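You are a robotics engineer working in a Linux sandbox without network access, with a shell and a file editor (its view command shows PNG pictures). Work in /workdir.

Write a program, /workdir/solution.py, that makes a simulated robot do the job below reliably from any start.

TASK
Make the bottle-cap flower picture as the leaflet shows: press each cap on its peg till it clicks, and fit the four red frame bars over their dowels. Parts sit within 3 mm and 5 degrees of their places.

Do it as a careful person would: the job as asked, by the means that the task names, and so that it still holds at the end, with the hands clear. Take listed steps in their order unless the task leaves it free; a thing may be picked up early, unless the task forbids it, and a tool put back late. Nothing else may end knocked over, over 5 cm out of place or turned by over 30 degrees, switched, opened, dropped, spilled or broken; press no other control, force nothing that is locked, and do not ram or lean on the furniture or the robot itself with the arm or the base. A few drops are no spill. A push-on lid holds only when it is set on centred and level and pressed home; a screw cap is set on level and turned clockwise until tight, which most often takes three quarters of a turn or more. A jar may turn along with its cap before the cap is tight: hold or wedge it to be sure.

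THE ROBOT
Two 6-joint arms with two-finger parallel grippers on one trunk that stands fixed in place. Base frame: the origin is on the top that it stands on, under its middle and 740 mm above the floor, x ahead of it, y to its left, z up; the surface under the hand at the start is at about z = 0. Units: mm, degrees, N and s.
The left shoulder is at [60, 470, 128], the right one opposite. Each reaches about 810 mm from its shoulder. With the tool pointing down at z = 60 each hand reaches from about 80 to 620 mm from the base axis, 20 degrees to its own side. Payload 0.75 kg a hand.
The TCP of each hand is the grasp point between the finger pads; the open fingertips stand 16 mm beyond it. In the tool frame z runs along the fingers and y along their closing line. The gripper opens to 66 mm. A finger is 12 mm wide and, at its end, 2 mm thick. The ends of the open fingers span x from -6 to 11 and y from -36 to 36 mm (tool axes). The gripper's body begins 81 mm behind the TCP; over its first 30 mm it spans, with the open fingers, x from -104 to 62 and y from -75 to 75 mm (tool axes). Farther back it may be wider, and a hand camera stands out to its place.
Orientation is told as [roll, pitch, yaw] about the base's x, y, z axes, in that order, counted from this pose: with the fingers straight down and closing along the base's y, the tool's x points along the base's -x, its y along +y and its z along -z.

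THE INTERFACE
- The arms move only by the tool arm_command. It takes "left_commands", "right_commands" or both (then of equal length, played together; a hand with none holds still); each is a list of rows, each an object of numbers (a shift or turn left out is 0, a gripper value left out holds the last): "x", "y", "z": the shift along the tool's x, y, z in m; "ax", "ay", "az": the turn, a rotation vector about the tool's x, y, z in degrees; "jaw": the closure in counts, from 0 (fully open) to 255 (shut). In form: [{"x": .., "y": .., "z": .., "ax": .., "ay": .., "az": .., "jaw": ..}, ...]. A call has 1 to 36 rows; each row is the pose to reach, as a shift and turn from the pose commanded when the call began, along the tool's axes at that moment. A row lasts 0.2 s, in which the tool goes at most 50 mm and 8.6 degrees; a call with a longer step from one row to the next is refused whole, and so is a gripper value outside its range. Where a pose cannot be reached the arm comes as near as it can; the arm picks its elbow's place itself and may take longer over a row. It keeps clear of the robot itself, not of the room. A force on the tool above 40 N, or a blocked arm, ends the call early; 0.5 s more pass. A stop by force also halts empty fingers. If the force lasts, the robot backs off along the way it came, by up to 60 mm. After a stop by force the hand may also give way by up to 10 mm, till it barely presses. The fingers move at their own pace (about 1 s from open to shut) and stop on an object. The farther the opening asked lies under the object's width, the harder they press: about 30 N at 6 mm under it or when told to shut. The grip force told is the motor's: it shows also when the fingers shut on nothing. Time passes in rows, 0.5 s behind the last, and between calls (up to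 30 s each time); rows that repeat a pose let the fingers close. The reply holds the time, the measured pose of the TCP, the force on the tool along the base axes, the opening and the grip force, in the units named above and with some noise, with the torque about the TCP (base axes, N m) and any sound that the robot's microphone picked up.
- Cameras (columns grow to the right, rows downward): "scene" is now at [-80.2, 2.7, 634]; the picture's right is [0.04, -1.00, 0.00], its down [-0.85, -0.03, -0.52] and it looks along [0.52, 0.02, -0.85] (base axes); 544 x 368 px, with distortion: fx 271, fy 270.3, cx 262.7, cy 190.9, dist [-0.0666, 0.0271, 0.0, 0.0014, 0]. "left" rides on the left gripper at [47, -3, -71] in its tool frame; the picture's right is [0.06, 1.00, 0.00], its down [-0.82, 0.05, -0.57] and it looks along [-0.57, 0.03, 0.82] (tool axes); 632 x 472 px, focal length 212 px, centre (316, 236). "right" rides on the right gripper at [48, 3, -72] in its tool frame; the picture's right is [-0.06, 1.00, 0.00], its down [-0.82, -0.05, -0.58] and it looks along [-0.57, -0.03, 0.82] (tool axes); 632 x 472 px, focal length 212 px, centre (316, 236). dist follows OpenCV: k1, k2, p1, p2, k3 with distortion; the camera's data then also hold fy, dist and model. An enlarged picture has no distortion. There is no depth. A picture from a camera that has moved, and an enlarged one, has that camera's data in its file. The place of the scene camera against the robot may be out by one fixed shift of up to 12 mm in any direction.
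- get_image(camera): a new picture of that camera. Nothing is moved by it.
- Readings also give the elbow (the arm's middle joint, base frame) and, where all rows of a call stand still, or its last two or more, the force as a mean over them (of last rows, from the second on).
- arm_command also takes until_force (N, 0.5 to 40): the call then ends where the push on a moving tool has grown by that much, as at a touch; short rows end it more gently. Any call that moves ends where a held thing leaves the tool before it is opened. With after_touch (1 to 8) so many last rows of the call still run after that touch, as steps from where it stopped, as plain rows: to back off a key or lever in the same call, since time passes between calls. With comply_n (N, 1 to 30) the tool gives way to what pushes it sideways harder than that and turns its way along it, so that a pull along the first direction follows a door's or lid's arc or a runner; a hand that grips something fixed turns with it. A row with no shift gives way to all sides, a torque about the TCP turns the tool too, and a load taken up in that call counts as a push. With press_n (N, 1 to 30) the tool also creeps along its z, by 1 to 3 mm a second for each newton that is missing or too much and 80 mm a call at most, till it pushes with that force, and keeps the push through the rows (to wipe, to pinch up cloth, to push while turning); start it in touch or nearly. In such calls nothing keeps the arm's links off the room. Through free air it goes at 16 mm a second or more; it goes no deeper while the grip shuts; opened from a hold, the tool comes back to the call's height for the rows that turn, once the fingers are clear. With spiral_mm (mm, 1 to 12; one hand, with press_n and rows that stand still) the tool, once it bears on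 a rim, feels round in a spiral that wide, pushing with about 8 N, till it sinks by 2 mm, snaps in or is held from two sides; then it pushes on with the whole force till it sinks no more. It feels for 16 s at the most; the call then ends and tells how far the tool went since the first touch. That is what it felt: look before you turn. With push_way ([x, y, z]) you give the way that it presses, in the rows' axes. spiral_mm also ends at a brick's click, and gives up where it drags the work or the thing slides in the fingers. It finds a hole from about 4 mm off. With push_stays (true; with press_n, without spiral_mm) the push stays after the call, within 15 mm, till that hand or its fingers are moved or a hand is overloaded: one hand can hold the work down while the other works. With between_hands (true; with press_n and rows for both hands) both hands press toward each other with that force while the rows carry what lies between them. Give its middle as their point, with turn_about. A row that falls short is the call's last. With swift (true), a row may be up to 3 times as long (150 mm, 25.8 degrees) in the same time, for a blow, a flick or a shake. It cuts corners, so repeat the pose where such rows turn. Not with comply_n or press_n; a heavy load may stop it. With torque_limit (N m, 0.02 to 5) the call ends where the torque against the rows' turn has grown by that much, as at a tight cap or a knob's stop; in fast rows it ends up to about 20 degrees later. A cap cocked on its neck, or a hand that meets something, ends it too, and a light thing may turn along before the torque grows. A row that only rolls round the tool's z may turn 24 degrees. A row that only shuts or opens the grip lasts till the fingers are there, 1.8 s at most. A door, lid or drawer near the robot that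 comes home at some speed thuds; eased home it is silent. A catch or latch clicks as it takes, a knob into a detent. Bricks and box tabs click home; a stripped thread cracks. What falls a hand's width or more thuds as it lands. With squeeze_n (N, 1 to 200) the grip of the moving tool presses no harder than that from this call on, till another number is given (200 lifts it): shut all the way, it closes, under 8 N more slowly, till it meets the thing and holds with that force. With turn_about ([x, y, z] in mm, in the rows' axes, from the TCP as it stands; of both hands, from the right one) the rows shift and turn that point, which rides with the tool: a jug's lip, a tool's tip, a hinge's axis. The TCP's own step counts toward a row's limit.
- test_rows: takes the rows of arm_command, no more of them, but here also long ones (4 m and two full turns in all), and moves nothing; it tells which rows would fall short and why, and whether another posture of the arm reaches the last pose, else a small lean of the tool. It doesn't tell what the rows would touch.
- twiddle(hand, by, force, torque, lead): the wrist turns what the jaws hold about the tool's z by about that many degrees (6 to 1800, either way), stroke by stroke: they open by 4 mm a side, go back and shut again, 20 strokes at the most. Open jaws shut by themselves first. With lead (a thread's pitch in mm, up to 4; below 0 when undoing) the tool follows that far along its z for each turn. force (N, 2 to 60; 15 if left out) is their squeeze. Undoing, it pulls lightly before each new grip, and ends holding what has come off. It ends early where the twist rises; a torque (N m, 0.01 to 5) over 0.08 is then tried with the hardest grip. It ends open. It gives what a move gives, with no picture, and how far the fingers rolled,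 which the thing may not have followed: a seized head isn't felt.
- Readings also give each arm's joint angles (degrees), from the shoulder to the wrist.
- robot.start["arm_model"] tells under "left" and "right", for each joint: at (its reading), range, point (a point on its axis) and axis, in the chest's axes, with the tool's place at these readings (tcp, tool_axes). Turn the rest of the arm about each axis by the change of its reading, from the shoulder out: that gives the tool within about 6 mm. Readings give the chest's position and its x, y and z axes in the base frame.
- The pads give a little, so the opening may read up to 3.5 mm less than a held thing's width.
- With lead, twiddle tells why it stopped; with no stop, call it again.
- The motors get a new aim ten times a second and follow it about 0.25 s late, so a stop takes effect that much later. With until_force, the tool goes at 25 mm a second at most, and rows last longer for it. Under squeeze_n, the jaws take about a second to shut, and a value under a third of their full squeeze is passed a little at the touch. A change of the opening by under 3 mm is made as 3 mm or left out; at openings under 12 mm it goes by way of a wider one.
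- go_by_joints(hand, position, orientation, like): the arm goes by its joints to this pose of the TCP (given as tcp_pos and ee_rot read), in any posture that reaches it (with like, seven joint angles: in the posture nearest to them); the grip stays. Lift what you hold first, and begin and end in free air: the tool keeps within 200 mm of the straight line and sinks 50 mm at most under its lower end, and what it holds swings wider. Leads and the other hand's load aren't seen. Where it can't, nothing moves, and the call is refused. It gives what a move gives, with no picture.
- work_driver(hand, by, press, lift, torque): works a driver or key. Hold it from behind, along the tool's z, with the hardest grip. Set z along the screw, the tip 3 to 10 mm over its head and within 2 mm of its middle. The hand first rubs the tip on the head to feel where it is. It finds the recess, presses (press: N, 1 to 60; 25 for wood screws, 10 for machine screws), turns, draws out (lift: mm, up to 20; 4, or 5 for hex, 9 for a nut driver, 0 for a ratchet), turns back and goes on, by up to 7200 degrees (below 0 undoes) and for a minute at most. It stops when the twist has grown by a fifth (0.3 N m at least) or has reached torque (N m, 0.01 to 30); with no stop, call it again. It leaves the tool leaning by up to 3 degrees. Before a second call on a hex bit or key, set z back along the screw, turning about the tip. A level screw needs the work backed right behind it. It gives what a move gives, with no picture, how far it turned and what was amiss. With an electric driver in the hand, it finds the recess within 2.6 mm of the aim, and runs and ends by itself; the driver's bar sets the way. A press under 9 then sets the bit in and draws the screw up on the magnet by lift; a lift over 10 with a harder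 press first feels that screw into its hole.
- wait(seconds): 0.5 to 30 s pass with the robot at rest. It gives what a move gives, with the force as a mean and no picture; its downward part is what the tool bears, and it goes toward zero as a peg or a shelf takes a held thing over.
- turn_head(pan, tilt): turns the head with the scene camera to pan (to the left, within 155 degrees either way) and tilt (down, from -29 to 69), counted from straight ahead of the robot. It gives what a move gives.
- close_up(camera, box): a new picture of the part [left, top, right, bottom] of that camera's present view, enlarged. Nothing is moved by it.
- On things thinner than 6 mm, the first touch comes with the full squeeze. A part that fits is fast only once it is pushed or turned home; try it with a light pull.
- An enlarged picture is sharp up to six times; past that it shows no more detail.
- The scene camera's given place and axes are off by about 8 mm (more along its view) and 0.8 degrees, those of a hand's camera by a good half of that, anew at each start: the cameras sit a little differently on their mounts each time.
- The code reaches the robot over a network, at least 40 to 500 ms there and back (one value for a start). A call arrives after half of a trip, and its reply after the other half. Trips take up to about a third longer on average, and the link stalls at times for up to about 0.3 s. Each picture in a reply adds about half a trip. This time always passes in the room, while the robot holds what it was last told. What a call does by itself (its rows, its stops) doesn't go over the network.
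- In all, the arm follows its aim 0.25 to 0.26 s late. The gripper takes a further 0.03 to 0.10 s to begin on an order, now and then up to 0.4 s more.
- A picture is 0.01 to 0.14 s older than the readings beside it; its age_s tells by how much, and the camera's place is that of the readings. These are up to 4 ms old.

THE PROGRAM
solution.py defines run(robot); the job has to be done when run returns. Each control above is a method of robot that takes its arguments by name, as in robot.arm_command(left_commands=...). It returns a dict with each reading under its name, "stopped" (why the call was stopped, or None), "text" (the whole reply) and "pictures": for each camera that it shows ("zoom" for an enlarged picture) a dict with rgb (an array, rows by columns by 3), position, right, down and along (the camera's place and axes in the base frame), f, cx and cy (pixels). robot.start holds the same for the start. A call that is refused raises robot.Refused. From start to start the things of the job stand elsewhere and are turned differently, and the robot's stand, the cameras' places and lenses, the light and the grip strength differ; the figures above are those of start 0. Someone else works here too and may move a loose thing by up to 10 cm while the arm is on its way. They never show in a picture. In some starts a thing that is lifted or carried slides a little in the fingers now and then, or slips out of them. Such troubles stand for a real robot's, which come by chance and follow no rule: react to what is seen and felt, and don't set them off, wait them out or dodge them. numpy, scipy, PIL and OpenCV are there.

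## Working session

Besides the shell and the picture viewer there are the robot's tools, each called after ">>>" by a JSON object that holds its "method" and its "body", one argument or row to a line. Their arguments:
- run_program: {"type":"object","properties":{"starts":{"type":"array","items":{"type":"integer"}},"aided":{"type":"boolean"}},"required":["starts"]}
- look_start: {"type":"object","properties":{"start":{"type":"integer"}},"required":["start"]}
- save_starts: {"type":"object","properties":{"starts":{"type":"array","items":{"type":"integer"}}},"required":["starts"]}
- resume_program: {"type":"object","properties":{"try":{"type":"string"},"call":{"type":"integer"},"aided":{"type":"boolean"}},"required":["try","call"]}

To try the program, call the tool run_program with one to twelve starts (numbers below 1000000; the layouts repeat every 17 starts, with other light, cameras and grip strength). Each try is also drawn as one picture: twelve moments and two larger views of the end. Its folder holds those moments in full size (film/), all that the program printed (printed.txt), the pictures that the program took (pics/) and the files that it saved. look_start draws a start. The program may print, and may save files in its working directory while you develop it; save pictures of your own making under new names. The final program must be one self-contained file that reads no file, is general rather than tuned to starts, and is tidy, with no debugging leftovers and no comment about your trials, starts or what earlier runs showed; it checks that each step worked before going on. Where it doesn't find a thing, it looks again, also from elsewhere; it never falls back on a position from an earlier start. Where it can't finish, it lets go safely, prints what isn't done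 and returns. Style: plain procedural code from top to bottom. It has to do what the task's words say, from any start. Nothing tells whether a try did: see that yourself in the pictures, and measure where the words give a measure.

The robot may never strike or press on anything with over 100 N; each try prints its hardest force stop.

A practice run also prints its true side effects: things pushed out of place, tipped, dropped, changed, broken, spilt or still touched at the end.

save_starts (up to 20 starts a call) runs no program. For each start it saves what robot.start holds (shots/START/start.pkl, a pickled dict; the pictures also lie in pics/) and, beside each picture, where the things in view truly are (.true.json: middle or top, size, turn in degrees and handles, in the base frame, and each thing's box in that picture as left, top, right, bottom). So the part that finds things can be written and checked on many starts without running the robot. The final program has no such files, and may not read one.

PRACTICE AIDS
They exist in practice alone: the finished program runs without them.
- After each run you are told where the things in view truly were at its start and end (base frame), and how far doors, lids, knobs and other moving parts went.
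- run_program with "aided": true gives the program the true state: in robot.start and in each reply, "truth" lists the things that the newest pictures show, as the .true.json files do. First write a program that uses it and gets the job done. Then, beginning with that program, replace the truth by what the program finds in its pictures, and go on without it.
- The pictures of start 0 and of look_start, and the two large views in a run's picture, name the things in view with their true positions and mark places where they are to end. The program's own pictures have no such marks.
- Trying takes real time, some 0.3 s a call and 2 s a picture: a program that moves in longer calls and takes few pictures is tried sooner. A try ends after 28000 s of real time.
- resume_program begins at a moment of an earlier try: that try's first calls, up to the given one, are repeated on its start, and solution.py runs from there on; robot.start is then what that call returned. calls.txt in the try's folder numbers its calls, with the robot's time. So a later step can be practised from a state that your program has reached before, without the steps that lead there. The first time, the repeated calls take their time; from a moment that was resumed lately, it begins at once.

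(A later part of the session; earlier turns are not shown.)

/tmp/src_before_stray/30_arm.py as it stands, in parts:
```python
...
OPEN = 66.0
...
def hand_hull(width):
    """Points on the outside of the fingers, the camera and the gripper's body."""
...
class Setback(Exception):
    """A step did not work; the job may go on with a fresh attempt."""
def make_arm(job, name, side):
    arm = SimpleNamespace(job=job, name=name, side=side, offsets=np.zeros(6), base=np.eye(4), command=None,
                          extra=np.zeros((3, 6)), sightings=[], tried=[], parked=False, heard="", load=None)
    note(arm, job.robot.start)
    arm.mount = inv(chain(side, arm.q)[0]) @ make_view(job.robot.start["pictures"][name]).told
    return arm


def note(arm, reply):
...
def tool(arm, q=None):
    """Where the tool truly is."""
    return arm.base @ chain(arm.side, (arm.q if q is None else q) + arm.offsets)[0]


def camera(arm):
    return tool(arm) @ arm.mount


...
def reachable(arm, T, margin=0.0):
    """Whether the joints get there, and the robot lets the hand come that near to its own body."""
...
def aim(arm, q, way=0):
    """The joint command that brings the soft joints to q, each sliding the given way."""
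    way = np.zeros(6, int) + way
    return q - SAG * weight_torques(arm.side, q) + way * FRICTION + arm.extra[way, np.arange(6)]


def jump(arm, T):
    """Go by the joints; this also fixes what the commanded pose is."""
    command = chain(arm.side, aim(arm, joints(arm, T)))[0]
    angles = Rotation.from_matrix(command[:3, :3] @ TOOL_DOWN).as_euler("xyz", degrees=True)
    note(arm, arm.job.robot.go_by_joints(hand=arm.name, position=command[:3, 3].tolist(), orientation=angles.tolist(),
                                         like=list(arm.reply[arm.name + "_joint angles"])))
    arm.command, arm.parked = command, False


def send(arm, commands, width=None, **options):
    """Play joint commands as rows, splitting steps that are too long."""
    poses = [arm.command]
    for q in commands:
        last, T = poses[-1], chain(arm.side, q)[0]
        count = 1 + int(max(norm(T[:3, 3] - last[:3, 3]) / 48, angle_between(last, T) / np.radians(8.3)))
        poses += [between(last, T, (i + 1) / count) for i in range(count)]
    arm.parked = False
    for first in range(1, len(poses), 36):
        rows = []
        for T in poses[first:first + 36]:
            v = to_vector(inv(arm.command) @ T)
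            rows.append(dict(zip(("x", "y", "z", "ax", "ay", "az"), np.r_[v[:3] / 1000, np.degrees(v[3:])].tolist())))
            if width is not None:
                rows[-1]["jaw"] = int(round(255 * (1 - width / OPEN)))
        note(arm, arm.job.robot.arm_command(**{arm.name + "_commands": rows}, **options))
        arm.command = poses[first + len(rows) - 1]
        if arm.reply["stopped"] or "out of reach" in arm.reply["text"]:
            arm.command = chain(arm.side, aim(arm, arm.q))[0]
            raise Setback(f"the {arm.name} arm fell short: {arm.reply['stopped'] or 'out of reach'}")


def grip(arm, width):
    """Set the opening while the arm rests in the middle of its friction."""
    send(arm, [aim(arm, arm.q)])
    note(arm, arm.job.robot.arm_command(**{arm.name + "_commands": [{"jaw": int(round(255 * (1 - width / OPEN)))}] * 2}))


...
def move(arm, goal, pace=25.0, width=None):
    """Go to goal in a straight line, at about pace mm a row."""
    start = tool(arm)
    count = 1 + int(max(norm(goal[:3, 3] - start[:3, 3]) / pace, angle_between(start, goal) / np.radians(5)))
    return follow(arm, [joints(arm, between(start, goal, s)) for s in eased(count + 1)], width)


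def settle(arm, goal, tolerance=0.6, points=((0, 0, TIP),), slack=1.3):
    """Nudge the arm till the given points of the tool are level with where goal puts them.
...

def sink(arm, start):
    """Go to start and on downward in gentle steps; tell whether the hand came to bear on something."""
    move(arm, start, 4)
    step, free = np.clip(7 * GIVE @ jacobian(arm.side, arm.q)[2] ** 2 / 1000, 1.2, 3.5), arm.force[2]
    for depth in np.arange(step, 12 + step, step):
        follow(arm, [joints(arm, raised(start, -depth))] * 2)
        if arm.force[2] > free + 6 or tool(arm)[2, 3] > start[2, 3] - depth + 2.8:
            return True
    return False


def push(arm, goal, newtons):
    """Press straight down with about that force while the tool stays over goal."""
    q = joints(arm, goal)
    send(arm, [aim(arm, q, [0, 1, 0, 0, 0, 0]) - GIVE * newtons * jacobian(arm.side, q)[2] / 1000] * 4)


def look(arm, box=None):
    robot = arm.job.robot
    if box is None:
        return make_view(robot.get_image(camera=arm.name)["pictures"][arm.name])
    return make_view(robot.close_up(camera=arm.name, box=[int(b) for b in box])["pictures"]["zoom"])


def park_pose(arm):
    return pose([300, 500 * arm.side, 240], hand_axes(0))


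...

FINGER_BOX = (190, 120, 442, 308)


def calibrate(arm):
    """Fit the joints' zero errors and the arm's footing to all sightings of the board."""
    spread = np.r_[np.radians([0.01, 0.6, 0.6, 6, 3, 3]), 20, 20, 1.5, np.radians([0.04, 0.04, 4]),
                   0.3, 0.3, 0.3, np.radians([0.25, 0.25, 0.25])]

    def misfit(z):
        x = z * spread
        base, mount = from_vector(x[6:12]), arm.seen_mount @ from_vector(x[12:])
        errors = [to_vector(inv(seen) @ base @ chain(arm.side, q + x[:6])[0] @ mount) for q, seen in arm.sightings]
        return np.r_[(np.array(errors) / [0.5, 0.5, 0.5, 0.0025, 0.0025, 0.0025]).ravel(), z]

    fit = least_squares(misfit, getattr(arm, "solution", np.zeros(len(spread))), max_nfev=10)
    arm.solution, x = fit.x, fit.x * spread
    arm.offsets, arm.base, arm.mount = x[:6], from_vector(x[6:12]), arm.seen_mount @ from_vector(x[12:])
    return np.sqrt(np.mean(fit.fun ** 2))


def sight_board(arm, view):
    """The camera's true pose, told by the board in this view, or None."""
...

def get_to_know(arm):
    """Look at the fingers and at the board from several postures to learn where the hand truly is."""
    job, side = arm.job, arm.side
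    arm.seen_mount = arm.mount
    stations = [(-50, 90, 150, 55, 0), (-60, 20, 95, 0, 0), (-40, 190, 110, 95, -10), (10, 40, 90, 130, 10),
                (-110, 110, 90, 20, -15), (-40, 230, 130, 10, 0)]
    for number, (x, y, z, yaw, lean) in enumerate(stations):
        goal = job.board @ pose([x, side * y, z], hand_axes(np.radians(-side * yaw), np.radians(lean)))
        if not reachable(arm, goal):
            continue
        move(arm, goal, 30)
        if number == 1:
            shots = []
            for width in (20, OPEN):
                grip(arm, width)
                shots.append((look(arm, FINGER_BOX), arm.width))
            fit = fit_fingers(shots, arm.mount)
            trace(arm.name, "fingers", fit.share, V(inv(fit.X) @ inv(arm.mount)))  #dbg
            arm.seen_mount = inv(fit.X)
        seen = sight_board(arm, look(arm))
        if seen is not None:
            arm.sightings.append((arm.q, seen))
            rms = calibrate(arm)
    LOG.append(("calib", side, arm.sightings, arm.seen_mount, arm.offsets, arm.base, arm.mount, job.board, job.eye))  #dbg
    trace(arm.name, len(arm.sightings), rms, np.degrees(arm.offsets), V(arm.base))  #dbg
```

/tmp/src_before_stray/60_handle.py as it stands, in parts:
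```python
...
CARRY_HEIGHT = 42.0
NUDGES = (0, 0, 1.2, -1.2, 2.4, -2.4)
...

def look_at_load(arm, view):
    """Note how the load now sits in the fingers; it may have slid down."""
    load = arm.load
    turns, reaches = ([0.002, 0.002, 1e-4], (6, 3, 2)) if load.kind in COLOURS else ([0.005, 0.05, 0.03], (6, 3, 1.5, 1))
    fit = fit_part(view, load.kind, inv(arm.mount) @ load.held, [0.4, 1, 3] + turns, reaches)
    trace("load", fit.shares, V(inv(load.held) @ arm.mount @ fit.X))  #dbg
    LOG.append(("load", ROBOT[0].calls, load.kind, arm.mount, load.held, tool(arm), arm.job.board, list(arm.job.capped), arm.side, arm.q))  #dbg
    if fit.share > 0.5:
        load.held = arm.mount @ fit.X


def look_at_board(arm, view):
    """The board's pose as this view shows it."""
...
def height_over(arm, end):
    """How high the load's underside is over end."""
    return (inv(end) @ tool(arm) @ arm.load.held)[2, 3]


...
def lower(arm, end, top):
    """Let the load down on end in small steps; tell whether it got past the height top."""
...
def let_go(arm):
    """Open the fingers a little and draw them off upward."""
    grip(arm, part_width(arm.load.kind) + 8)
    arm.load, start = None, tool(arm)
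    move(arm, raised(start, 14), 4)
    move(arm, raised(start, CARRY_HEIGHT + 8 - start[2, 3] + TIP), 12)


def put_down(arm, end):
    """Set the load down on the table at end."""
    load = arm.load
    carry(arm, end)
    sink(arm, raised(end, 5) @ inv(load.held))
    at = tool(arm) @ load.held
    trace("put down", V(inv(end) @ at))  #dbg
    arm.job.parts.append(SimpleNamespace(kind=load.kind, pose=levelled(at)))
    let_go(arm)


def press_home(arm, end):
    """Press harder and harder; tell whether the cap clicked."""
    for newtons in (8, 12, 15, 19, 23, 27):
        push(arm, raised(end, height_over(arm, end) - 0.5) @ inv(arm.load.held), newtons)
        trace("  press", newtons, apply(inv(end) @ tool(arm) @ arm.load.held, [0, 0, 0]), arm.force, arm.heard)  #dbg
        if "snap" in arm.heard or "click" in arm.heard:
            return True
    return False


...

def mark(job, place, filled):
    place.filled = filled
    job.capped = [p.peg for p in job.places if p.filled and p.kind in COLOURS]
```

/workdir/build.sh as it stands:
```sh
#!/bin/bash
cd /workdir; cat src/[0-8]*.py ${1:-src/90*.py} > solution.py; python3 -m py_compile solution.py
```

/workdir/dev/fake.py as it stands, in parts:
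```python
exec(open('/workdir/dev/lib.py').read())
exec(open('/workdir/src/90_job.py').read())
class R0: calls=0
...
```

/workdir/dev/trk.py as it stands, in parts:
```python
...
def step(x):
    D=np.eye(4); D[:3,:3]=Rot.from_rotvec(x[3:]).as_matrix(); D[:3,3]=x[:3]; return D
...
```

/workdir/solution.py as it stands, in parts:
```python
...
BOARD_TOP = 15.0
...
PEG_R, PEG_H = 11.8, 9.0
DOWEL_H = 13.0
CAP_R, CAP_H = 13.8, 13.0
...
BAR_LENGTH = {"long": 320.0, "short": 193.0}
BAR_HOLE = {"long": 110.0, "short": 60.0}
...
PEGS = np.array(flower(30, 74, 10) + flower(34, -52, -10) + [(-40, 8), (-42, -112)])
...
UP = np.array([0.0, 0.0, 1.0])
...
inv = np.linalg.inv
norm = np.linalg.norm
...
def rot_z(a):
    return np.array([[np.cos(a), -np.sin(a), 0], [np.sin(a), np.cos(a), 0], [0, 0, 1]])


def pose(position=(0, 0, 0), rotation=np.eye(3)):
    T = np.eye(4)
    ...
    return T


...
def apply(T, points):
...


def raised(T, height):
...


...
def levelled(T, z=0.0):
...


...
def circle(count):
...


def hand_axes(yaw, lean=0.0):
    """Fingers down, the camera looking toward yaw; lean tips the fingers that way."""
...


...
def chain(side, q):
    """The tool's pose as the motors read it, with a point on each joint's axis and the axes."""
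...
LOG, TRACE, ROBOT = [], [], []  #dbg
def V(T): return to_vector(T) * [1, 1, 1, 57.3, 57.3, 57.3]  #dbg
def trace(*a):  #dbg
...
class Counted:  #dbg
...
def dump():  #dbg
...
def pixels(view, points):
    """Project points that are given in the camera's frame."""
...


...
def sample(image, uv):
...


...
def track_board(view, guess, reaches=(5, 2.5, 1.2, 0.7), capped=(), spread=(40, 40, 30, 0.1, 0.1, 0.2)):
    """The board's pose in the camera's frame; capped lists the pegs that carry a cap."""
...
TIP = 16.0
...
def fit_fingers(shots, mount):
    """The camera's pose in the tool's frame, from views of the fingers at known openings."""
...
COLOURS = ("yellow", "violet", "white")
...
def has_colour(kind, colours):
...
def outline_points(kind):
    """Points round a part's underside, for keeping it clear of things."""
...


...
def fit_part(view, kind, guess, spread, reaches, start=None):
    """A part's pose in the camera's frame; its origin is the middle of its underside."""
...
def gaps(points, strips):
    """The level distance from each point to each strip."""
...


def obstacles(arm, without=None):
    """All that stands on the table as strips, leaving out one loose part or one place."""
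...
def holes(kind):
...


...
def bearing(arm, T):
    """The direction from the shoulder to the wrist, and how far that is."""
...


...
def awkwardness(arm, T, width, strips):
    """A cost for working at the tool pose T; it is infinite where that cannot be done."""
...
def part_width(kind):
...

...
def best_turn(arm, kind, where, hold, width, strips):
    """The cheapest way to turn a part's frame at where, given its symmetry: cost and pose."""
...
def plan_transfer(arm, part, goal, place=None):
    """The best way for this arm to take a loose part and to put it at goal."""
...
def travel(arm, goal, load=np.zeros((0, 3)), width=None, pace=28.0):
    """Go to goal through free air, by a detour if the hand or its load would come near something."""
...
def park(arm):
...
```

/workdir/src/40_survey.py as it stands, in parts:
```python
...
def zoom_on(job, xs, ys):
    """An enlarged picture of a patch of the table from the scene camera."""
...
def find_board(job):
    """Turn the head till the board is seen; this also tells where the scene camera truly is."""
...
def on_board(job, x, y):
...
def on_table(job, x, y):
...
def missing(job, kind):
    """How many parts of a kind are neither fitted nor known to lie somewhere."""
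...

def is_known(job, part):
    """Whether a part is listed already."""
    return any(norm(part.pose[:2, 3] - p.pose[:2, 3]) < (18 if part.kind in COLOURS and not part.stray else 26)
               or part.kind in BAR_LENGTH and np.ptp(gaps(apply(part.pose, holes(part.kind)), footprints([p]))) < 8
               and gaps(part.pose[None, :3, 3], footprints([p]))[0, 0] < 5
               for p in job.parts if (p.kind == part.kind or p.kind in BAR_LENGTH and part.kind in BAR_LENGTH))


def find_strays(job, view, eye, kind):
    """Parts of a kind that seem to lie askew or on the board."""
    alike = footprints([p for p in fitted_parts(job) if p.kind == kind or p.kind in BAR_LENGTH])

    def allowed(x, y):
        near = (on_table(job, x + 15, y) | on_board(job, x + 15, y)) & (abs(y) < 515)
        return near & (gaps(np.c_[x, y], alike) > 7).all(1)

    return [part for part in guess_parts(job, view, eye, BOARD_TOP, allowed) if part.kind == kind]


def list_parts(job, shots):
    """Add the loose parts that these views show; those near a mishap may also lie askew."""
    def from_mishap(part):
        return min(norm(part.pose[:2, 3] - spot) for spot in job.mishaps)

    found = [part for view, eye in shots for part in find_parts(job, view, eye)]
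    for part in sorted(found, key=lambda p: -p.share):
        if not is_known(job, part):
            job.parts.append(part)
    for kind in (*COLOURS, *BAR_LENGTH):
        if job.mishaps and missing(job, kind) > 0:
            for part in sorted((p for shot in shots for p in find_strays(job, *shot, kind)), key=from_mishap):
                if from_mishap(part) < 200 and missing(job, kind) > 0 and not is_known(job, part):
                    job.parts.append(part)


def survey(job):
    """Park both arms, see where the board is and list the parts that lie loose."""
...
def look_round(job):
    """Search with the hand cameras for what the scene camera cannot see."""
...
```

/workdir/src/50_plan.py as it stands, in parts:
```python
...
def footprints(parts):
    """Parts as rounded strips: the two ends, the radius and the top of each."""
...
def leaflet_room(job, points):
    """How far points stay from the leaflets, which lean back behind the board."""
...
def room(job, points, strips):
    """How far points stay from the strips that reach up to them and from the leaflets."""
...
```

View /workdir/v/a.png

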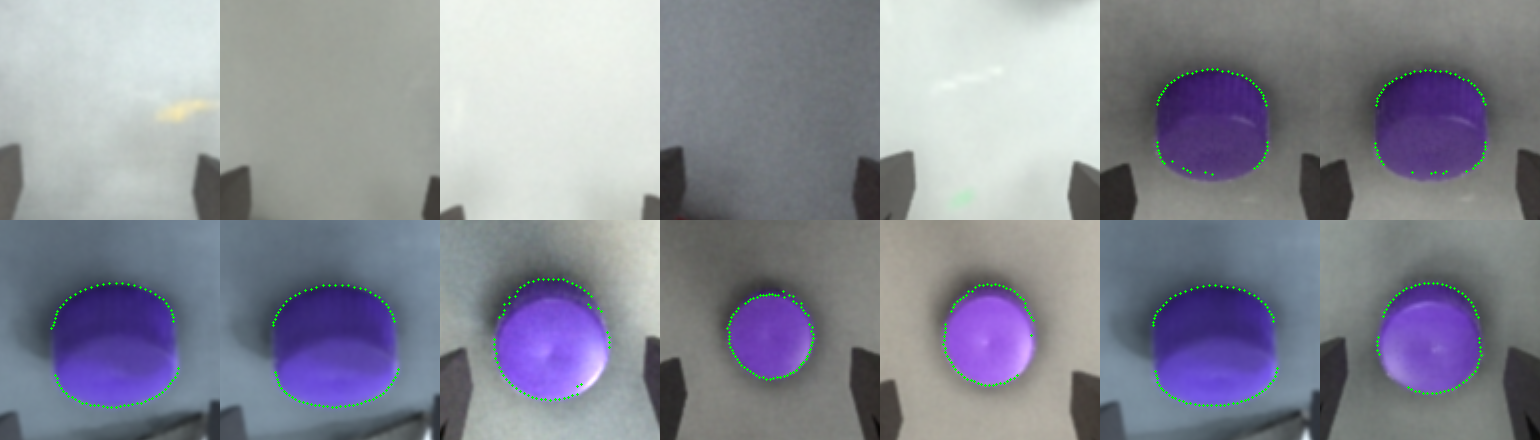

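```bash
cd /workdir && python3 - <<'E'
def sub(f, a, b):
    s = open(f).read()
    assert s.count(a) == 1, (f, s.count(a), a[:60])
    open(f, 'w').write(s.replace(a, b))

f='src/30_arm.py'
sub(f,'''    note(arm, arm.job.robot.go_by_joints(hand=arm.name, position=command[:3, 3].tolist(), orientation=angles.tolist(),
                                         like=list(arm.reply[arm.name + "_joint angles"])))
    arm.command, arm.parked = command, False
''','''    note(arm, arm.job.robot.go_by_joints(hand=arm.name, position=command[:3, 3].tolist(), orientation=angles.tolist(),
                                         like=list(arm.reply[arm.name + "_joint angles"])))
    arm.command, arm.parked = command, False
    check_stop(arm)
''')
sub(f,'''def jump(arm, T):''','''def check_stop(arm):
    if arm.reply["stopped"] or "out of reach" in arm.reply["text"]:
        arm.command = chain(arm.side, aim(arm, arm.q))[0]
        trace("STOP", arm.reply["text"][:400], arm.force)  #dbg
        raise Setback(f"the {arm.name} arm fell short ({(arm.reply['stopped'] or 'out of reach')[:40]})")


def jump(arm, T):''')
sub(f,'''        if arm.reply["stopped"] or "out of reach" in arm.reply["text"]:
            arm.command = chain(arm.side, aim(arm, arm.q))[0]
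            raise Setback(f"the {arm.name} arm fell short: {arm.reply['stopped'] or 'out of reach'}")
''','''        check_stop(arm)
''')
s=open(f).read()
i=s.index('def get_to_know')
s=s[:i]+'''def find_mount(arm):
    """Place the camera on the hand by a look at the fingers; tell whether that worked."""
    shots = []
    for width in (20, OPEN):
        grip(arm, width)
        shots.append((look(arm, FINGER_BOX), arm.width))
    fit = fit_fingers(shots, arm.seen_mount)
    trace(arm.name, "fingers", fit.share, V(inv(fit.X) @ inv(arm.seen_mount)))  #dbg
    if fit.share > 0.4:
        arm.seen_mount = inv(fit.X)
    return fit.share > 0.4


def get_to_know(arm):
    """Look at the fingers and at the board from several postures to learn where the hand truly is."""
    job, side = arm.job, arm.side
    arm.sightings, mounted, misfit = [], False, np.inf
    for x, y, z, yaw, lean in STATIONS:
        goal = job.board @ pose([x, side * y, z], hand_axes(np.radians(-side * yaw), np.radians(lean)))
        if not reachable(arm, goal):
            continue
        move(arm, goal, 30)
        if z < 120 and not mounted:
            mounted = find_mount(arm)
        seen = sight_board(arm, look(arm))
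        if seen is not None:
            arm.sightings.append((arm.q, seen))
            misfit = calibrate(arm)
    LOG.append(("calib", side, arm.sightings, arm.seen_mount, arm.offsets, arm.base, arm.mount, job.board, job.eye))  #dbg
    trace(arm.name, len(arm.sightings), misfit, np.degrees(arm.offsets), V(arm.base))  #dbg
    if not mounted or len(arm.sightings) < 4 or misfit > 1.5:
        raise Setback(f"the {arm.name} hand could not be placed against the board")


'''
s=s.replace('FINGER_BOX = (190, 120, 442, 308)\n','''FINGER_BOX = (190, 120, 442, 308)
STATIONS = [(-50, 90, 150, 55, 0), (-60, 20, 95, 0, 0), (-40, 190, 110, 95, -10), (10, 40, 90, 130, 10),
            (-110, 110, 90, 20, -15), (-40, 230, 130, 10, 0)]
''')
s=s.replace("    arm.mount = inv(chain(side, arm.q)[0]) @ make_view","    arm.mount = arm.seen_mount = inv(chain(side, arm.q)[0]) @ make_view")
s=s.replace('''    arm = SimpleNamespace(job=job, name=name, side=side, offsets=np.zeros(6), base=np.eye(4), command=None,
                          extra=np.zeros((3, 6)), sightings=[], tried=[], parked=False, heard="", load=None)''','''    arm = SimpleNamespace(job=job, name=name, side=side, offsets=np.zeros(6), base=np.eye(4), command=None,
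                          extra=np.zeros((3, 6)), solution=np.zeros(18), tried=[], parked=False, heard="", load=None)''')
s=s.replace('getattr(arm, "solution", np.zeros(len(spread)))','arm.solution')
open(f,'w').write(s)

f='src/40_survey.py'
s=open(f).read()
i,j=s.index('def is_known'),s.index('def find_strays')
s=s[:i]+'''def is_known(job, part):
    """Whether a listed part of the same colour lies in this one's place."""
    if part.kind in COLOURS:
        alike = [p for p in job.parts if p.kind == part.kind]
    else:
        alike = [p for p in job.parts if p.kind in BAR_LENGTH]
    apart = gaps(apply(part.pose, holes(part.kind) / 2), footprints(alike)).max(0)
    return (apart < (10 if part.stray else 4)).any()


def failures(job, part):
    """How often something has gone wrong just where this part lies."""
    return sum(norm(part.pose[:2, 3] - spot) < 15 for spot in job.mishaps)


def may_lean(job, part):
    """Whether a part lies so close to another or to the board that it may be propped up."""
    rim = apply(part.pose, outline_points(part.kind))
    others = footprints([p for p in job.parts if p is not part])
    return on_board(job, rim[:, 0], rim[:, 1]).any() or (gaps(rim, others) < 3).any()


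'''+s[j:]
sub_a='''                if from_mishap(part) < 200 and missing(job, kind) > 0 and not is_known(job, part):
                    job.parts.append(part)
'''
assert sub_a in s
s=s.replace(sub_a,'''                if from_mishap(part) < 200 and missing(job, kind) > 0 and failures(job, part) < 4 \\
                        and not is_known(job, part):
                    job.parts.append(part)
    for part in job.parts:
        part.stray = part.stray or may_lean(job, part) or failures(job, part) == 2
    trace("parts", [sum(p.kind == k for p in job.parts) for k in (*COLOURS, *BAR_LENGTH)], [(p.kind, p.pose[:2, 3].round().tolist()) for p in job.parts if p.stray], "missing", [missing(job, k) for k in (*COLOURS, *BAR_LENGTH)])  #dbg
''')
open(f,'w').write(s)

f='src/60_handle.py'
s=open(f).read()
i,j=s.index('NUDGES'),s.index('def look_at_load')
s=s[:i]+'''NUDGES = [(0, 0, 0), (0, 0, 0), (1.5, 0, 0), (-1.5, 0, 0), (0, 1.5, 0), (0, -1.5, 0)]


def locate(view, eye, part, guess, within):
    """Where a view from eye shows a loose part that should lie at guess; a stray may lie askew."""
    if part.kind in COLOURS:
        rest = [8, 0.2, 0.2, 1e-4] if part.stray else [0.1, 1e-4, 1e-4, 1e-4]
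    else:
        rest = [8, 1e-4, 0.06, 0.08] if part.stray else [1, 1e-4, 0.002, within / 200]
    reaches = [r for r in (16, 8, 4, 2, 2 if part.kind in COLOURS else 1) if r <= within]
    fit = fit_part(view, part.kind, inv(eye) @ guess, [within, within] + rest, reaches)
    at = eye @ fit.X
    trace("locate", part.kind, fit.shares, V(inv(guess) @ at))  #dbg
    LOG.append(("locate", ROBOT[0].calls, part.kind, eye, guess, at, part.stray))  #dbg
    seen = fit.share > 0.55 if part.kind in COLOURS else fit.shares[0] > 0.45 and fit.shares[1:].max() > 0.45
    if not seen or not -12 < at[2, 3] < 36:
        raise Setback(f"the {part.kind} part is not where it lay")
    if part.stray and part.kind in COLOURS:
        return pose(apply(at, CAP_H / 2 * UP) - CAP_H / 2 * UP, guess[:3, :3])
    return at


def approach(plan):
    """Bring the open hand over a part and see just where it lies; tell whether the plan still fits."""
    arm, part, hold = plan.arm, plan.part, plan.hold
    for other in arm.job.arms:
        if other is not arm:
            park(other)
    width = part_width(part.kind) + 12
    back = min(0, 40 - BAR_HOLE.get(part.kind, 0) - hold[0, 3])
    travel(arm, raised(plan.start, 50) @ pose([back, 0, 0]) @ hold, width=width)
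    at = locate(look(arm), camera(arm), part, plan.start, 16)
    moved, plan.start = norm(at[:3, 3] - plan.start[:3, 3]), at
    if moved < (4 if part.stray else 7):
        return True
    part.pose = at
    return awkwardness(arm, at @ hold, width, obstacles(arm, part)) < plan.cost + 1


def reach_down(arm, part, at, hold):
    """Lower the open fingers round a part; the touch on the table tells how high it truly lies."""
    move(arm, raised(at, 35) @ hold, 12)
    move(arm, raised(at, 16) @ hold, 12)
    settle(arm, raised(at, 16) @ hold, 1.0, slack=2)
    view, eye = look(arm), camera(arm)
    at = locate(view, eye, part, at, 4)
    if part.stray:
        if not sink(arm, raised(at, 12) @ hold, 11):
            return at
        return raised(at, (tool(arm) @ inv(hold))[2, 3] + 1 - at[2, 3])
    touched = sink(arm, raised(at, 1.5) @ hold)
    table = apply(tool(arm), hand_hull(arm.width))[:, 2].min()
    trace("table", touched, table, at[2, 3], arm.force)  #dbg
    if not touched or table > 7:
        raise Setback(f"the fingers could not get down round the {part.kind} part")
    at = pose((at[:3, 3] - eye[:3, 3]) * (table - at[2, 3]) / (at[2, 3] - eye[2, 3])) @ at
    again = locate(view, eye, part, at, 4)
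    return again if part.kind in COLOURS else again @ pose([(inv(again) @ at)[0, 3], 0, 0])


def take(plan):
    """Pick up the part under the hand and lift it."""
    arm, part, hold = plan.arm, plan.part, plan.hold
    at = reach_down(arm, part, plan.start, hold)
    move(arm, at @ hold, 4)
    miss = settle(arm, at @ hold, 1.5 if part.stray else 0.7, apply(inv(hold), holes(part.kind)), 2 if part.stray else 1)
    trace("take", part.kind, arm.name, "miss", miss, V(hold @ inv(tool(arm)) @ at))  #dbg
    grip(arm, 0)
    trace("width", arm.width)  #dbg
    if abs(arm.width - part_width(part.kind) + 1.2) > (6 if part.stray else 2.6):
        raise Setback(f"the fingers did not close on the {part.kind} part")
    held = inv(tool(arm)) @ at
    held[1, 3] = 0
    arm.load = SimpleNamespace(kind=part.kind, held=held, source=None if part.stray else at)
    arm.job.parts = [p for p in arm.job.parts if p is not part]
    move(arm, raised(at, max(CARRY_HEIGHT - at[2, 3], 25)) @ inv(held), 10)


def carry(arm, end):
    """Bring the load over end, first drawing it away from the leaflets."""
    load = arm.load
    outline = apply(load.held, outline_points(load.kind))
    spare = leaflet_room(arm.job, apply(tool(arm), outline))
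    if spare < 4:
        move(arm, pose([spare - 6, 0, 0]) @ tool(arm), 10)
    travel(arm, raised(end, CARRY_HEIGHT - end[2, 3]) @ inv(load.held), outline, pace=22)


'''+s[j:]
s=s.replace('''    sink(arm, raised(end, 5) @ inv(load.held))
    at = tool(arm) @ load.held
    trace("put down", V(inv(end) @ at))  #dbg
    arm.job.parts.append(SimpleNamespace(kind=load.kind, pose=levelled(at)))
''','''    sink(arm, raised(end, 5 if load.source is not None else 12) @ inv(load.held), 20)
    at = tool(arm) @ load.held
    trace("put down", V(inv(end) @ at))  #dbg
    arm.job.parts.append(SimpleNamespace(kind=load.kind, pose=levelled(at), stray=False))
''')
i,j=s.index('def press_home'),s.index('def mark')
s=s[:i]+'''def clicked(arm):
    return "snap" in arm.heard or "click" in arm.heard


def press_home(arm, end):
    """Press a cap harder and harder till it clicks, or a bar once; tell whether it is home."""
    hand = inv(arm.load.held)
    if arm.load.kind in BAR_LENGTH:
        push(arm, end @ hand, 10)
        trace("  bar", height_over(arm, end), arm.force, arm.heard)  #dbg
        return height_over(arm, end) < 2.5
    for newtons in (8, 12, 15, 19, 23, 27):
        if not clicked(arm):
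            push(arm, raised(end, height_over(arm, end) - 0.5) @ hand, newtons)
            trace("  press", newtons, apply(inv(end) @ tool(arm) @ arm.load.held, [0, 0, 0]), arm.force, arm.heard)  #dbg
    return clicked(arm)


def fit_load(arm, place, end):
    """Put the load on its peg or dowels and let go."""
    job, load = arm.job, arm.load
    seat, top = inv(job.board) @ end, PEG_H if place.kind in COLOURS else DOWEL_H
    carry(arm, end)
    for nudge in NUDGES:
        move(arm, raised(end, top + 5) @ inv(load.held), 5)
        settle(arm, raised(end, top + 5) @ inv(load.held), 1.5, slack=2.5)
        view = look(arm)
        look_at_load(arm, view)
        end = look_at_board(arm, view) @ seat @ pose(nudge)
        miss = settle(arm, raised(end, top + 2) @ inv(load.held), 0.35, apply(load.held, holes(load.kind)))
        trace("settled", miss, height_over(arm, end))  #dbg
        arm.heard = ""
        try:
            home = lower(arm, end, top) and press_home(arm, end)
        except Setback:
            if not clicked(arm):
                raise
        if clicked(arm) and place.kind in COLOURS or home:
            mark(job, place, True)
            return let_go(arm)
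    raise Setback(f"the {place.kind} part would not go on")


'''+s[j:]
s=s.replace('''        except Setback:
            if not clicked(arm):
                raise
        if clicked(arm) and place.kind in COLOURS or home:
''','''        except Setback:
            if place.kind in BAR_LENGTH or not clicked(arm):
                raise
            home = True
        if home or place.kind in COLOURS and clicked(arm):
''')
open(f,'w').write(s)
sub('src/30_arm.py','def sink(arm, start):','def sink(arm, start, deepest=12):')
sub('src/30_arm.py','np.arange(step, 12 + step, step)','np.arange(step, deepest + step, step).clip(max=deepest)')
E
cat > src/90_job.py <<'E'
# ---------------------------------------------------------------- the job


def leaflet_places():
    """The places on the board, in the leaflet's order."""
    caps = [("yellow", (0, 6)), ("violet", range(1, 6)), ("white", range(7, 12)), ("white", (12,)), ("violet", (13,))]
    places = [(kind, peg, pose([*PEGS[peg], BOARD_TOP])) for kind, pegs in caps for peg in pegs]
    places += [("long", None, pose([x, 0, BOARD_TOP], rot_z(np.pi / 2))) for x in (106, -106)]
    places += [("short", None, pose([0, y, BOARD_TOP])) for y in (151, -151)]
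    return [SimpleNamespace(kind=kind, peg=peg, seat=seat, filled=False) for kind, peg, seat in places]


def free_spots(job, kind):
    """Poses on the table with room round them for such a part."""
    strips, found = obstacles(job.arms[0]), []
    x, y = np.mgrid[90:job.leaflets[0] - 40:15, -480:481:15].reshape(2, -1)
    for axes in [np.eye(3)] if kind in COLOURS else [np.eye(3), rot_z(np.pi / 2)]:
        spots = np.c_[x, y, 0 * x][on_table(job, x, y)]
        for offset in outline_points(kind) @ axes.T:
            rim = spots + offset
            spots = spots[(gaps(rim, strips).min(1) > 16) & (rim[:, 0] < job.leaflets[0] - 20) & (rim[:, 0] > 20)
                          & (abs(rim[:, 1]) < 500) & ~on_board(job, rim[:, 0], rim[:, 1])]
        found += [pose(spot, axes) for spot in spots]
    return found


def handy_spots(job, kind):
    """Some free spots, first those that both hands reach best."""
    spots = free_spots(job, kind)
    spots.sort(key=lambda P: max(bearing(arm, P)[1] for arm in job.arms) + 3 * max(150 - norm(P[:2, 3]), 0))
    return spots[:60:6] + spots[60::max(len(spots) // 10, 1)]


def cheapest(job, parts, goal, place=None):
    return min((plan_transfer(arm, part, goal, place) for part in parts for arm in job.arms), key=lambda p: p.cost)


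def plan_relay(job, place, parts):
    """The first leg of a way by which a part, set down in between, can get to its place."""
    best, seat = SimpleNamespace(cost=np.inf), job.board @ place.seat
    for number, spot in enumerate(handy_spots(job, place.kind)):
        stand_in = SimpleNamespace(kind=place.kind, pose=spot)
        onward = min(plan_transfer(arm, stand_in, seat, place).cost for arm in job.arms)
        if onward + 2 < best.cost:
            plan = cheapest(job, parts, spot)
            plan.cost += onward
            best = plan if plan.cost < best.cost else best
        if best.cost < (9 if number < 9 else np.inf):
            break
    return best


def pick_up(job, plan):
    """Take the plan's part; tell whether it lay so that the plan could be kept."""
    trace(" plan", plan.arm.name, plan.part.stray, V(plan.start), V(plan.hold), V(plan.end))  #dbg
    job.spot = plan.part.pose[:2, 3]
    plan.arm.tried += [plan.start @ plan.hold, plan.end @ plan.hold]
    if not approach(plan):
        return False
    take(plan)
    job.spot = None
    return True


def fetch(job, part):
    """Lay a part that lies askew flat on a free spot."""
    place = next(p for p in job.places if p.kind == part.kind and not p.filled)
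    job.spot = part.pose[:2, 3]
    for _ in range(3):
        plan = plan_relay(job, place, [part])
        trace("FETCH", part.kind, plan.cost)  #dbg
        if plan.cost < np.inf and pick_up(job, plan):
            put_down(plan.arm, plan.end)
            return survey(job)
    raise Setback(f"the stray {part.kind} part cannot be reached")


def fill(job, place):
    """Bring a part to its place, by way of the table if no hand can do it in one go."""
    if not any(part.kind == place.kind for part in job.parts):
        look_round(job)
    relayed = False
    for _ in range(5):
        parts = [part for part in job.parts if part.kind == place.kind and not part.stray]
        if not parts:
            return print(f"No {place.kind} part lies ready.")
        plan = cheapest(job, parts, job.board @ place.seat, place)
        relay = plan_relay(job, place, parts) if plan.cost > 10 and not relayed or plan.cost == np.inf else plan
        trace("PLAN", place.kind, place.peg, plan.cost, relay.cost)  #dbg
        if min(plan.cost, relay.cost) == np.inf:
            break
        if plan.cost <= relay.cost + 3:
            if pick_up(job, plan):
                return fit_load(plan.arm, place, plan.end)
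        elif pick_up(job, relay):
            put_down(relay.arm, relay.end)
            relayed = True
    raise Setback(f"no {place.kind} part is within reach")


def set_aside(arm):
    """Put the load down where it came from, or else on a free spot."""
    job, load, strips = arm.job, arm.load, obstacles(arm)
    spots = [] if load.source is None else [load.source]
    spots += sorted(free_spots(job, load.kind), key=lambda P: norm(P[:2, 3] - tool(arm)[:2, 3]))[:120:6]
    for spot in spots:
        cost, end = best_turn(arm, load.kind, spot, inv(load.held), part_width(load.kind) + 8, strips)
        if cost < np.inf:
            return put_down(arm, end)
    put_down(arm, spots[0])


def recover(job):
    """Get the hands free and clear, and look the table over afresh."""
    for arm in job.arms:
        if arm.parked:
            continue
        if arm.load is None and arm.width < OPEN - 20:
            grip(arm, arm.width + 6)
        move(arm, raised(tool(arm), max(CARRY_HEIGHT + TIP + 10 - tool(arm)[2, 3], 5)), 8)
        jump(arm, tool(arm))
        if arm.load is not None and arm.width > 10:
            set_aside(arm)
        arm.load = None
        grip(arm, 40)
    survey(job)


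def attempt(job, step, *args):
    """Do a step; after a setback, note where it happened and clear up."""
    job.spot = None
    for action in [lambda: step(job, *args)] + 3 * [lambda: recover(job)]:
        try:
            action()
            if action.__code__.co_freevars == ("job",) or True: pass
        except (Setback, job.robot.Refused) as trouble:
            pass
E
python3 - <<'E'
f='/workdir/src/90_job.py'
s=open(f).read()
s=s[:s.index('def attempt')]+'''def succeeds(job, step, *args):
    """Do a step and tell whether it worked."""
    try:
        step(job, *args)
        return True
    except (Setback, job.robot.Refused) as trouble:
        trace("SETBACK", trouble)  #dbg
        print(ROBOT[0].calls, end=" ")  #dbg
        print(f"Setback: {trouble}")
        return False


def attempt(job, step, *args):
    """Do a step; after a setback, note where it happened and clear up."""
    job.spot = None
    if succeeds(job, step, *args):
        return
    job.mishaps += [tool(arm)[:2, 3] for arm in job.arms if not arm.parked] if job.spot is None else [job.spot]
    any(succeeds(job, recover) for _ in range(3))


def prepare(job):
    """Find the board and the parts, and learn where the hands truly are."""
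    for arm in job.arms:
        jump(arm, park_pose(arm))
        arm.parked = True
    find_board(job)
    survey(job)
    for arm in job.arms:
        get_to_know(arm)
        park(arm)


def check_picture(job):
    """Look the board over: a bar that is off its place is done again, a cap in doubt is reported."""
    survey(job)
    x, y = job.board[:2, 3]
    view = zoom_on(job, (x - 150, x + 170), (y - 200, y + 200))
    fit = track_board(view, inv(job.eye) @ job.board, (3, 1.5, 0.7), job.capped, [3, 3, 1, 0.002, 0.002, 0.01])
    job.doubts = []
    for place in [p for p in job.places if p.filled]:
        seat = fit.X @ place.seat
        seen = fit_part(view, place.kind, seat, [3, 3, 0.1, 1e-4, 1e-4, 0.02], (4, 2, 2))
        off = norm(apply(inv(seat) @ seen.X, holes(place.kind)) - holes(place.kind), axis=1).max()
        top = sample(view.image, pixels(view, apply(seat, 6 * circle(12) + CAP_H * UP))[None])
        trace("check", place.kind, place.peg, seen.shares, off, has_colour(place.kind, top).mean())  #dbg
        if place.kind in COLOURS:
            if has_colour(place.kind, top).mean() < 0.5:
                job.doubts.append(place)
        elif seen.shares[2] < 0.3 or off > 3:
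            mark(job, place, False)
            job.mishaps.append((job.board @ place.seat)[:2, 3])
    if any(missing(job, kind) > 0 for kind in BAR_LENGTH):
        survey(job)


def name_of(place):
    x, y = place.seat[:2, 3]
    return f"the {place.kind} {'cap' if place.kind in COLOURS else 'bar'} at ({x:.0f}, {y:.0f}) on the board"


def run(robot):
    robot = Counted(robot)  #dbg
    try:  #dbg
        work(robot)  #dbg
    finally:  #dbg
        print('cpu', round(time.process_time()))  #dbg
        dump()  #dbg
def work(robot):  #dbg
    job = SimpleNamespace(robot=robot, places=leaflet_places(), capped=[], leaflets=None, mishaps=[], doubts=[])
    job.arms = [make_arm(job, "left", 1), make_arm(job, "right", -1)]
    if not any(succeeds(job, prepare) for _ in range(3)):
        print("Not done: no part was fitted.")
        return
    for _ in range(3):
        for place in job.places:
            for _ in range(5):
                strays = [p for p in job.parts if p.stray and failures(job, p) < 4 and missing(job, p.kind) >= 0]
                if strays and not place.filled:
                    attempt(job, fetch, strays[0])
                if not place.filled:
                    attempt(job, fill, place)
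        attempt(job, check_picture)
        if all(place.filled for place in job.places):
            break
    for place in job.places:
        if not place.filled:
            print(f"Not done: {name_of(place)}.")
    for place in job.doubts:
        print(f"In doubt: {name_of(place)}.")
    if all(place.filled for place in job.places) and not job.doubts:
        print("The picture is finished.")
'''
open(f,'w').write(s)
E
./build.sh && python3 -m pyflakes solution.py 2>/dev/null | head; cat dev/fake.py | head -70
```

```text
exec(open('/workdir/dev/lib.py').read())
exec(open('/workdir/src/90_job.py').read())
class R0: calls=0
ROBOT.append(R0)
def fakejob(board,parts,clutter=np.zeros((0,2))):
    job=SimpleNamespace(board=board,capped=[],leaflets=board[:2,3]+[208,-212],places=leaflet_places(),parts=parts,clutter=clutter)
    job.arms=[SimpleNamespace(job=job,name=n,side=s,offsets=np.zeros(6),base=np.eye(4),width=40,load=None) for n,s in (('left',1),('right',-1))]
    return job
```

```bash
cd /workdir && python3 - <<'E'
def sub(f, a, b):
    s = open(f).read()
    assert s.count(a) == 1, (f, s.count(a), a[:60])
    open(f, 'w').write(s.replace(a, b))
sub('src/40_survey.py',"part.stray = part.stray or may_lean(job, part) or failures(job, part) == 2","part.stray = part.stray or failures(job, part) in ((0, 1, 2) if may_lean(job, part) else (2,))")
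sub('src/90_job.py',"if arm.load is None and arm.width < OPEN - 20:",'if arm.load is None and arm.reply[arm.name + "_finger_force"] > 5:')
sub('src/60_handle.py','''    grip(arm, part_width(arm.load.kind) + 8)
    arm.load, start = None, tool(arm)
''','''    load, arm.load = arm.load, None
    grip(arm, part_width(load.kind) + 8)
    start = tool(arm)
''')
sub('src/60_handle.py','''    moved, plan.start = norm(at[:3, 3] - plan.start[:3, 3]), at
    if moved < (4 if part.stray else 7):
        return True
    part.pose = at
    return awkwardness(arm, at @ hold, width, obstacles(arm, part)) < plan.cost + 1
''','''    moved = norm(at[:3, 3] - plan.start[:3, 3])
    part.pose = plan.start = at
    return moved < 5 or moved < 10 and room(arm.job, apply(at @ hold, hand_hull(width)), obstacles(arm, part)) > 3
''')
import re,glob,numpy as np
D=[]
for f in glob.glob('runs/01[34]_*/trace.txt'):
    for m in re.finditer(r'(?:direct|relay)[^\n]*\n\[\d+\] locate \w+ \[[^\]]*\] \[([^\]]*)\]',open(f).read()):
        D.append(np.linalg.norm([float(x) for x in m.group(1).split()[:3]]))
print(len(D),np.percentile(D,[50,75,90,95,99]))
E
./build.sh
```

```text
328 [1.49286626 2.52694926 3.63060871 4.43831455 5.68545821]
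```

>>> {"method": "run_program", "body": {
  "starts": [22,23]
}}

```text
start 22: the program ran to its end; ended at 1369 s after 796 calls; force stops 0; side effects: none; picture: runs/021_start22/film.png
truly, at the start (base frame, mm): long frame bar middle [288.0, 192.0, 7.0], turned 7.0 degrees; long frame bar middle [329.0, -207.0, 7.0], turned -180.0 degrees; short frame bar middle [297.0, 274.0, 7.0], turned -16.0 degrees; short frame bar middle [393.0, -354.0, 7.0], turned -92.0 degrees; yellow bottle cap middle [234.0, -433.0, 7.0], turned -161.0 degrees; yellow bottle cap middle [382.0, 480.0, 7.0], turned 36.0 degrees; violet bottle cap middle [301.0, -329.0, 7.0], turned 123.0 degrees; violet bottle cap middle [453.0, 334.0, 7.0], turned 123.0 degrees; violet bottle cap middle [454.0, 277.0, 7.0], turned -38.0 degrees; violet bottle cap middle [497.0, -429.0, 7.0], turned -3.0 degrees; violet bottle cap middle [335.0, -393.0, 7.0], turned 62.0 degrees; white bottle cap middle [463.0, -300.0, 7.0], turned 178.0 degrees; white bottle cap middle [364.0, -535.0, 7.0], turned -27.0 degrees; white bottle cap middle [306.0, 392.0, 7.0], turned 173.0 degrees; white bottle cap middle [240.0, 353.0, 7.0], turned -86.0 degrees; white bottle cap middle [470.0, 386.0, 7.0], turned 96.0 degrees
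truly, at the end (base frame, mm): long frame bar middle [237.0, -15.0, 22.0], turned -90.0 degrees; long frame bar middle [449.0, -13.0, 22.0], turned -90.0 degrees; short frame bar middle [342.0, 137.0, 22.0], turned 0.0 degrees; short frame bar middle [343.0, -165.0, 22.0], turned -180.0 degrees; yellow bottle cap middle [377.0, -66.0, 22.0], turned -128.0 degrees; yellow bottle cap middle [372.0, 60.0, 22.0], turned -40.0 degrees; violet bottle cap middle [301.0, -126.0, 22.0], turned 139.0 degrees; violet bottle cap middle [410.0, 67.0, 22.0], turned 112.0 degrees; violet bottle cap middle [390.0, 27.0, 22.0], turned -88.0 degrees; violet bottle cap middle [377.0, 98.0, 22.0], turned 35.0 degrees; violet bottle cap middle [346.0, 33.0, 22.0], turned 81.0 degrees; white bottle cap middle [414.0, -72.0, 22.0], turned -178.0 degrees; white bottle cap middle [382.0, -103.0, 22.0], turned 131.0 degrees; white bottle cap middle [395.0, -32.0, 22.0], turned 104.0 degrees; white bottle cap middle [303.0, -6.0, 22.0], turned -113.0 degrees; white bottle cap middle [350.0, -38.0, 22.0], turned 52.0 degrees
48 Setback: the yellow part is not where it lay
The picture is finished.
cpu 23

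start 23: the program ran to its end; ended at 1244 s after 840 calls; force stops 0; side effects: none; picture: runs/021_start23/film.png
truly, at the start (base frame, mm): long frame bar middle [356.0, 186.0, 7.0], turned 3.0 degrees; long frame bar middle [325.0, -227.0, 7.0], turned 8.0 degrees; short frame bar middle [386.0, 274.0, 7.0], turned -175.0 degrees; short frame bar middle [355.0, -292.0, 7.0], turned -1.0 degrees; yellow bottle cap middle [474.0, -375.0, 7.0], turned 111.0 degrees; yellow bottle cap middle [231.0, 462.0, 7.0], turned -101.0 degrees; violet bottle cap middle [201.0, -480.0, 7.0], turned 150.0 degrees; violet bottle cap middle [454.0, 449.0, 7.0], turned -169.0 degrees; violet bottle cap middle [498.0, 93.0, 7.0], turned -54.0 degrees; violet bottle cap middle [101.0, -314.0, 7.0], turned -39.0 degrees; violet bottle cap middle [264.0, -357.0, 7.0], turned -19.0 degrees; white bottle cap middle [561.0, -388.0, 7.0], turned -106.0 degrees; white bottle cap middle [527.0, -321.0, 7.0], turned 160.0 degrees; white bottle cap middle [438.0, 349.0, 7.0], turned -51.0 degrees; white bottle cap middle [382.0, 329.0, 7.0], turned 136.0 degrees; white bottle cap middle [369.0, 438.0, 7.0], turned 133.0 degrees
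truly, at the end (base frame, mm): long frame bar middle [236.0, -16.0, 22.0], turned -89.0 degrees; long frame bar middle [449.0, -13.0, 22.0], turned 90.0 degrees; short frame bar middle [341.0, 137.0, 22.0], turned -179.0 degrees; short frame bar middle [344.0, -165.0, 22.0], turned 0.0 degrees; yellow bottle cap middle [377.0, -66.0, 22.0], turned 147.0 degrees; yellow bottle cap middle [372.0, 60.0, 22.0], turned 172.0 degrees; violet bottle cap middle [302.0, -127.0, 22.0], turned -147.0 degrees; violet bottle cap middle [409.0, 67.0, 22.0], turned 173.0 degrees; violet bottle cap middle [390.0, 27.0, 22.0], turned -121.0 degrees; violet bottle cap middle [377.0, 98.0, 22.0], turned -10.0 degrees; violet bottle cap middle [337.0, 76.0, 22.0], turned 40.0 degrees; white bottle cap middle [414.0, -72.0, 22.0], turned -124.0 degrees; white bottle cap middle [383.0, -103.0, 22.0], turned -123.0 degrees; white bottle cap middle [394.0, -32.0, 22.0], turned -132.0 degrees; white bottle cap middle [343.0, -83.0, 22.0], turned 150.0 degrees; white bottle cap middle [350.0, -39.0, 22.0], turned 79.0 degrees
337 Setback: the white part is not where it lay
The picture is finished.
cpu 23
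```

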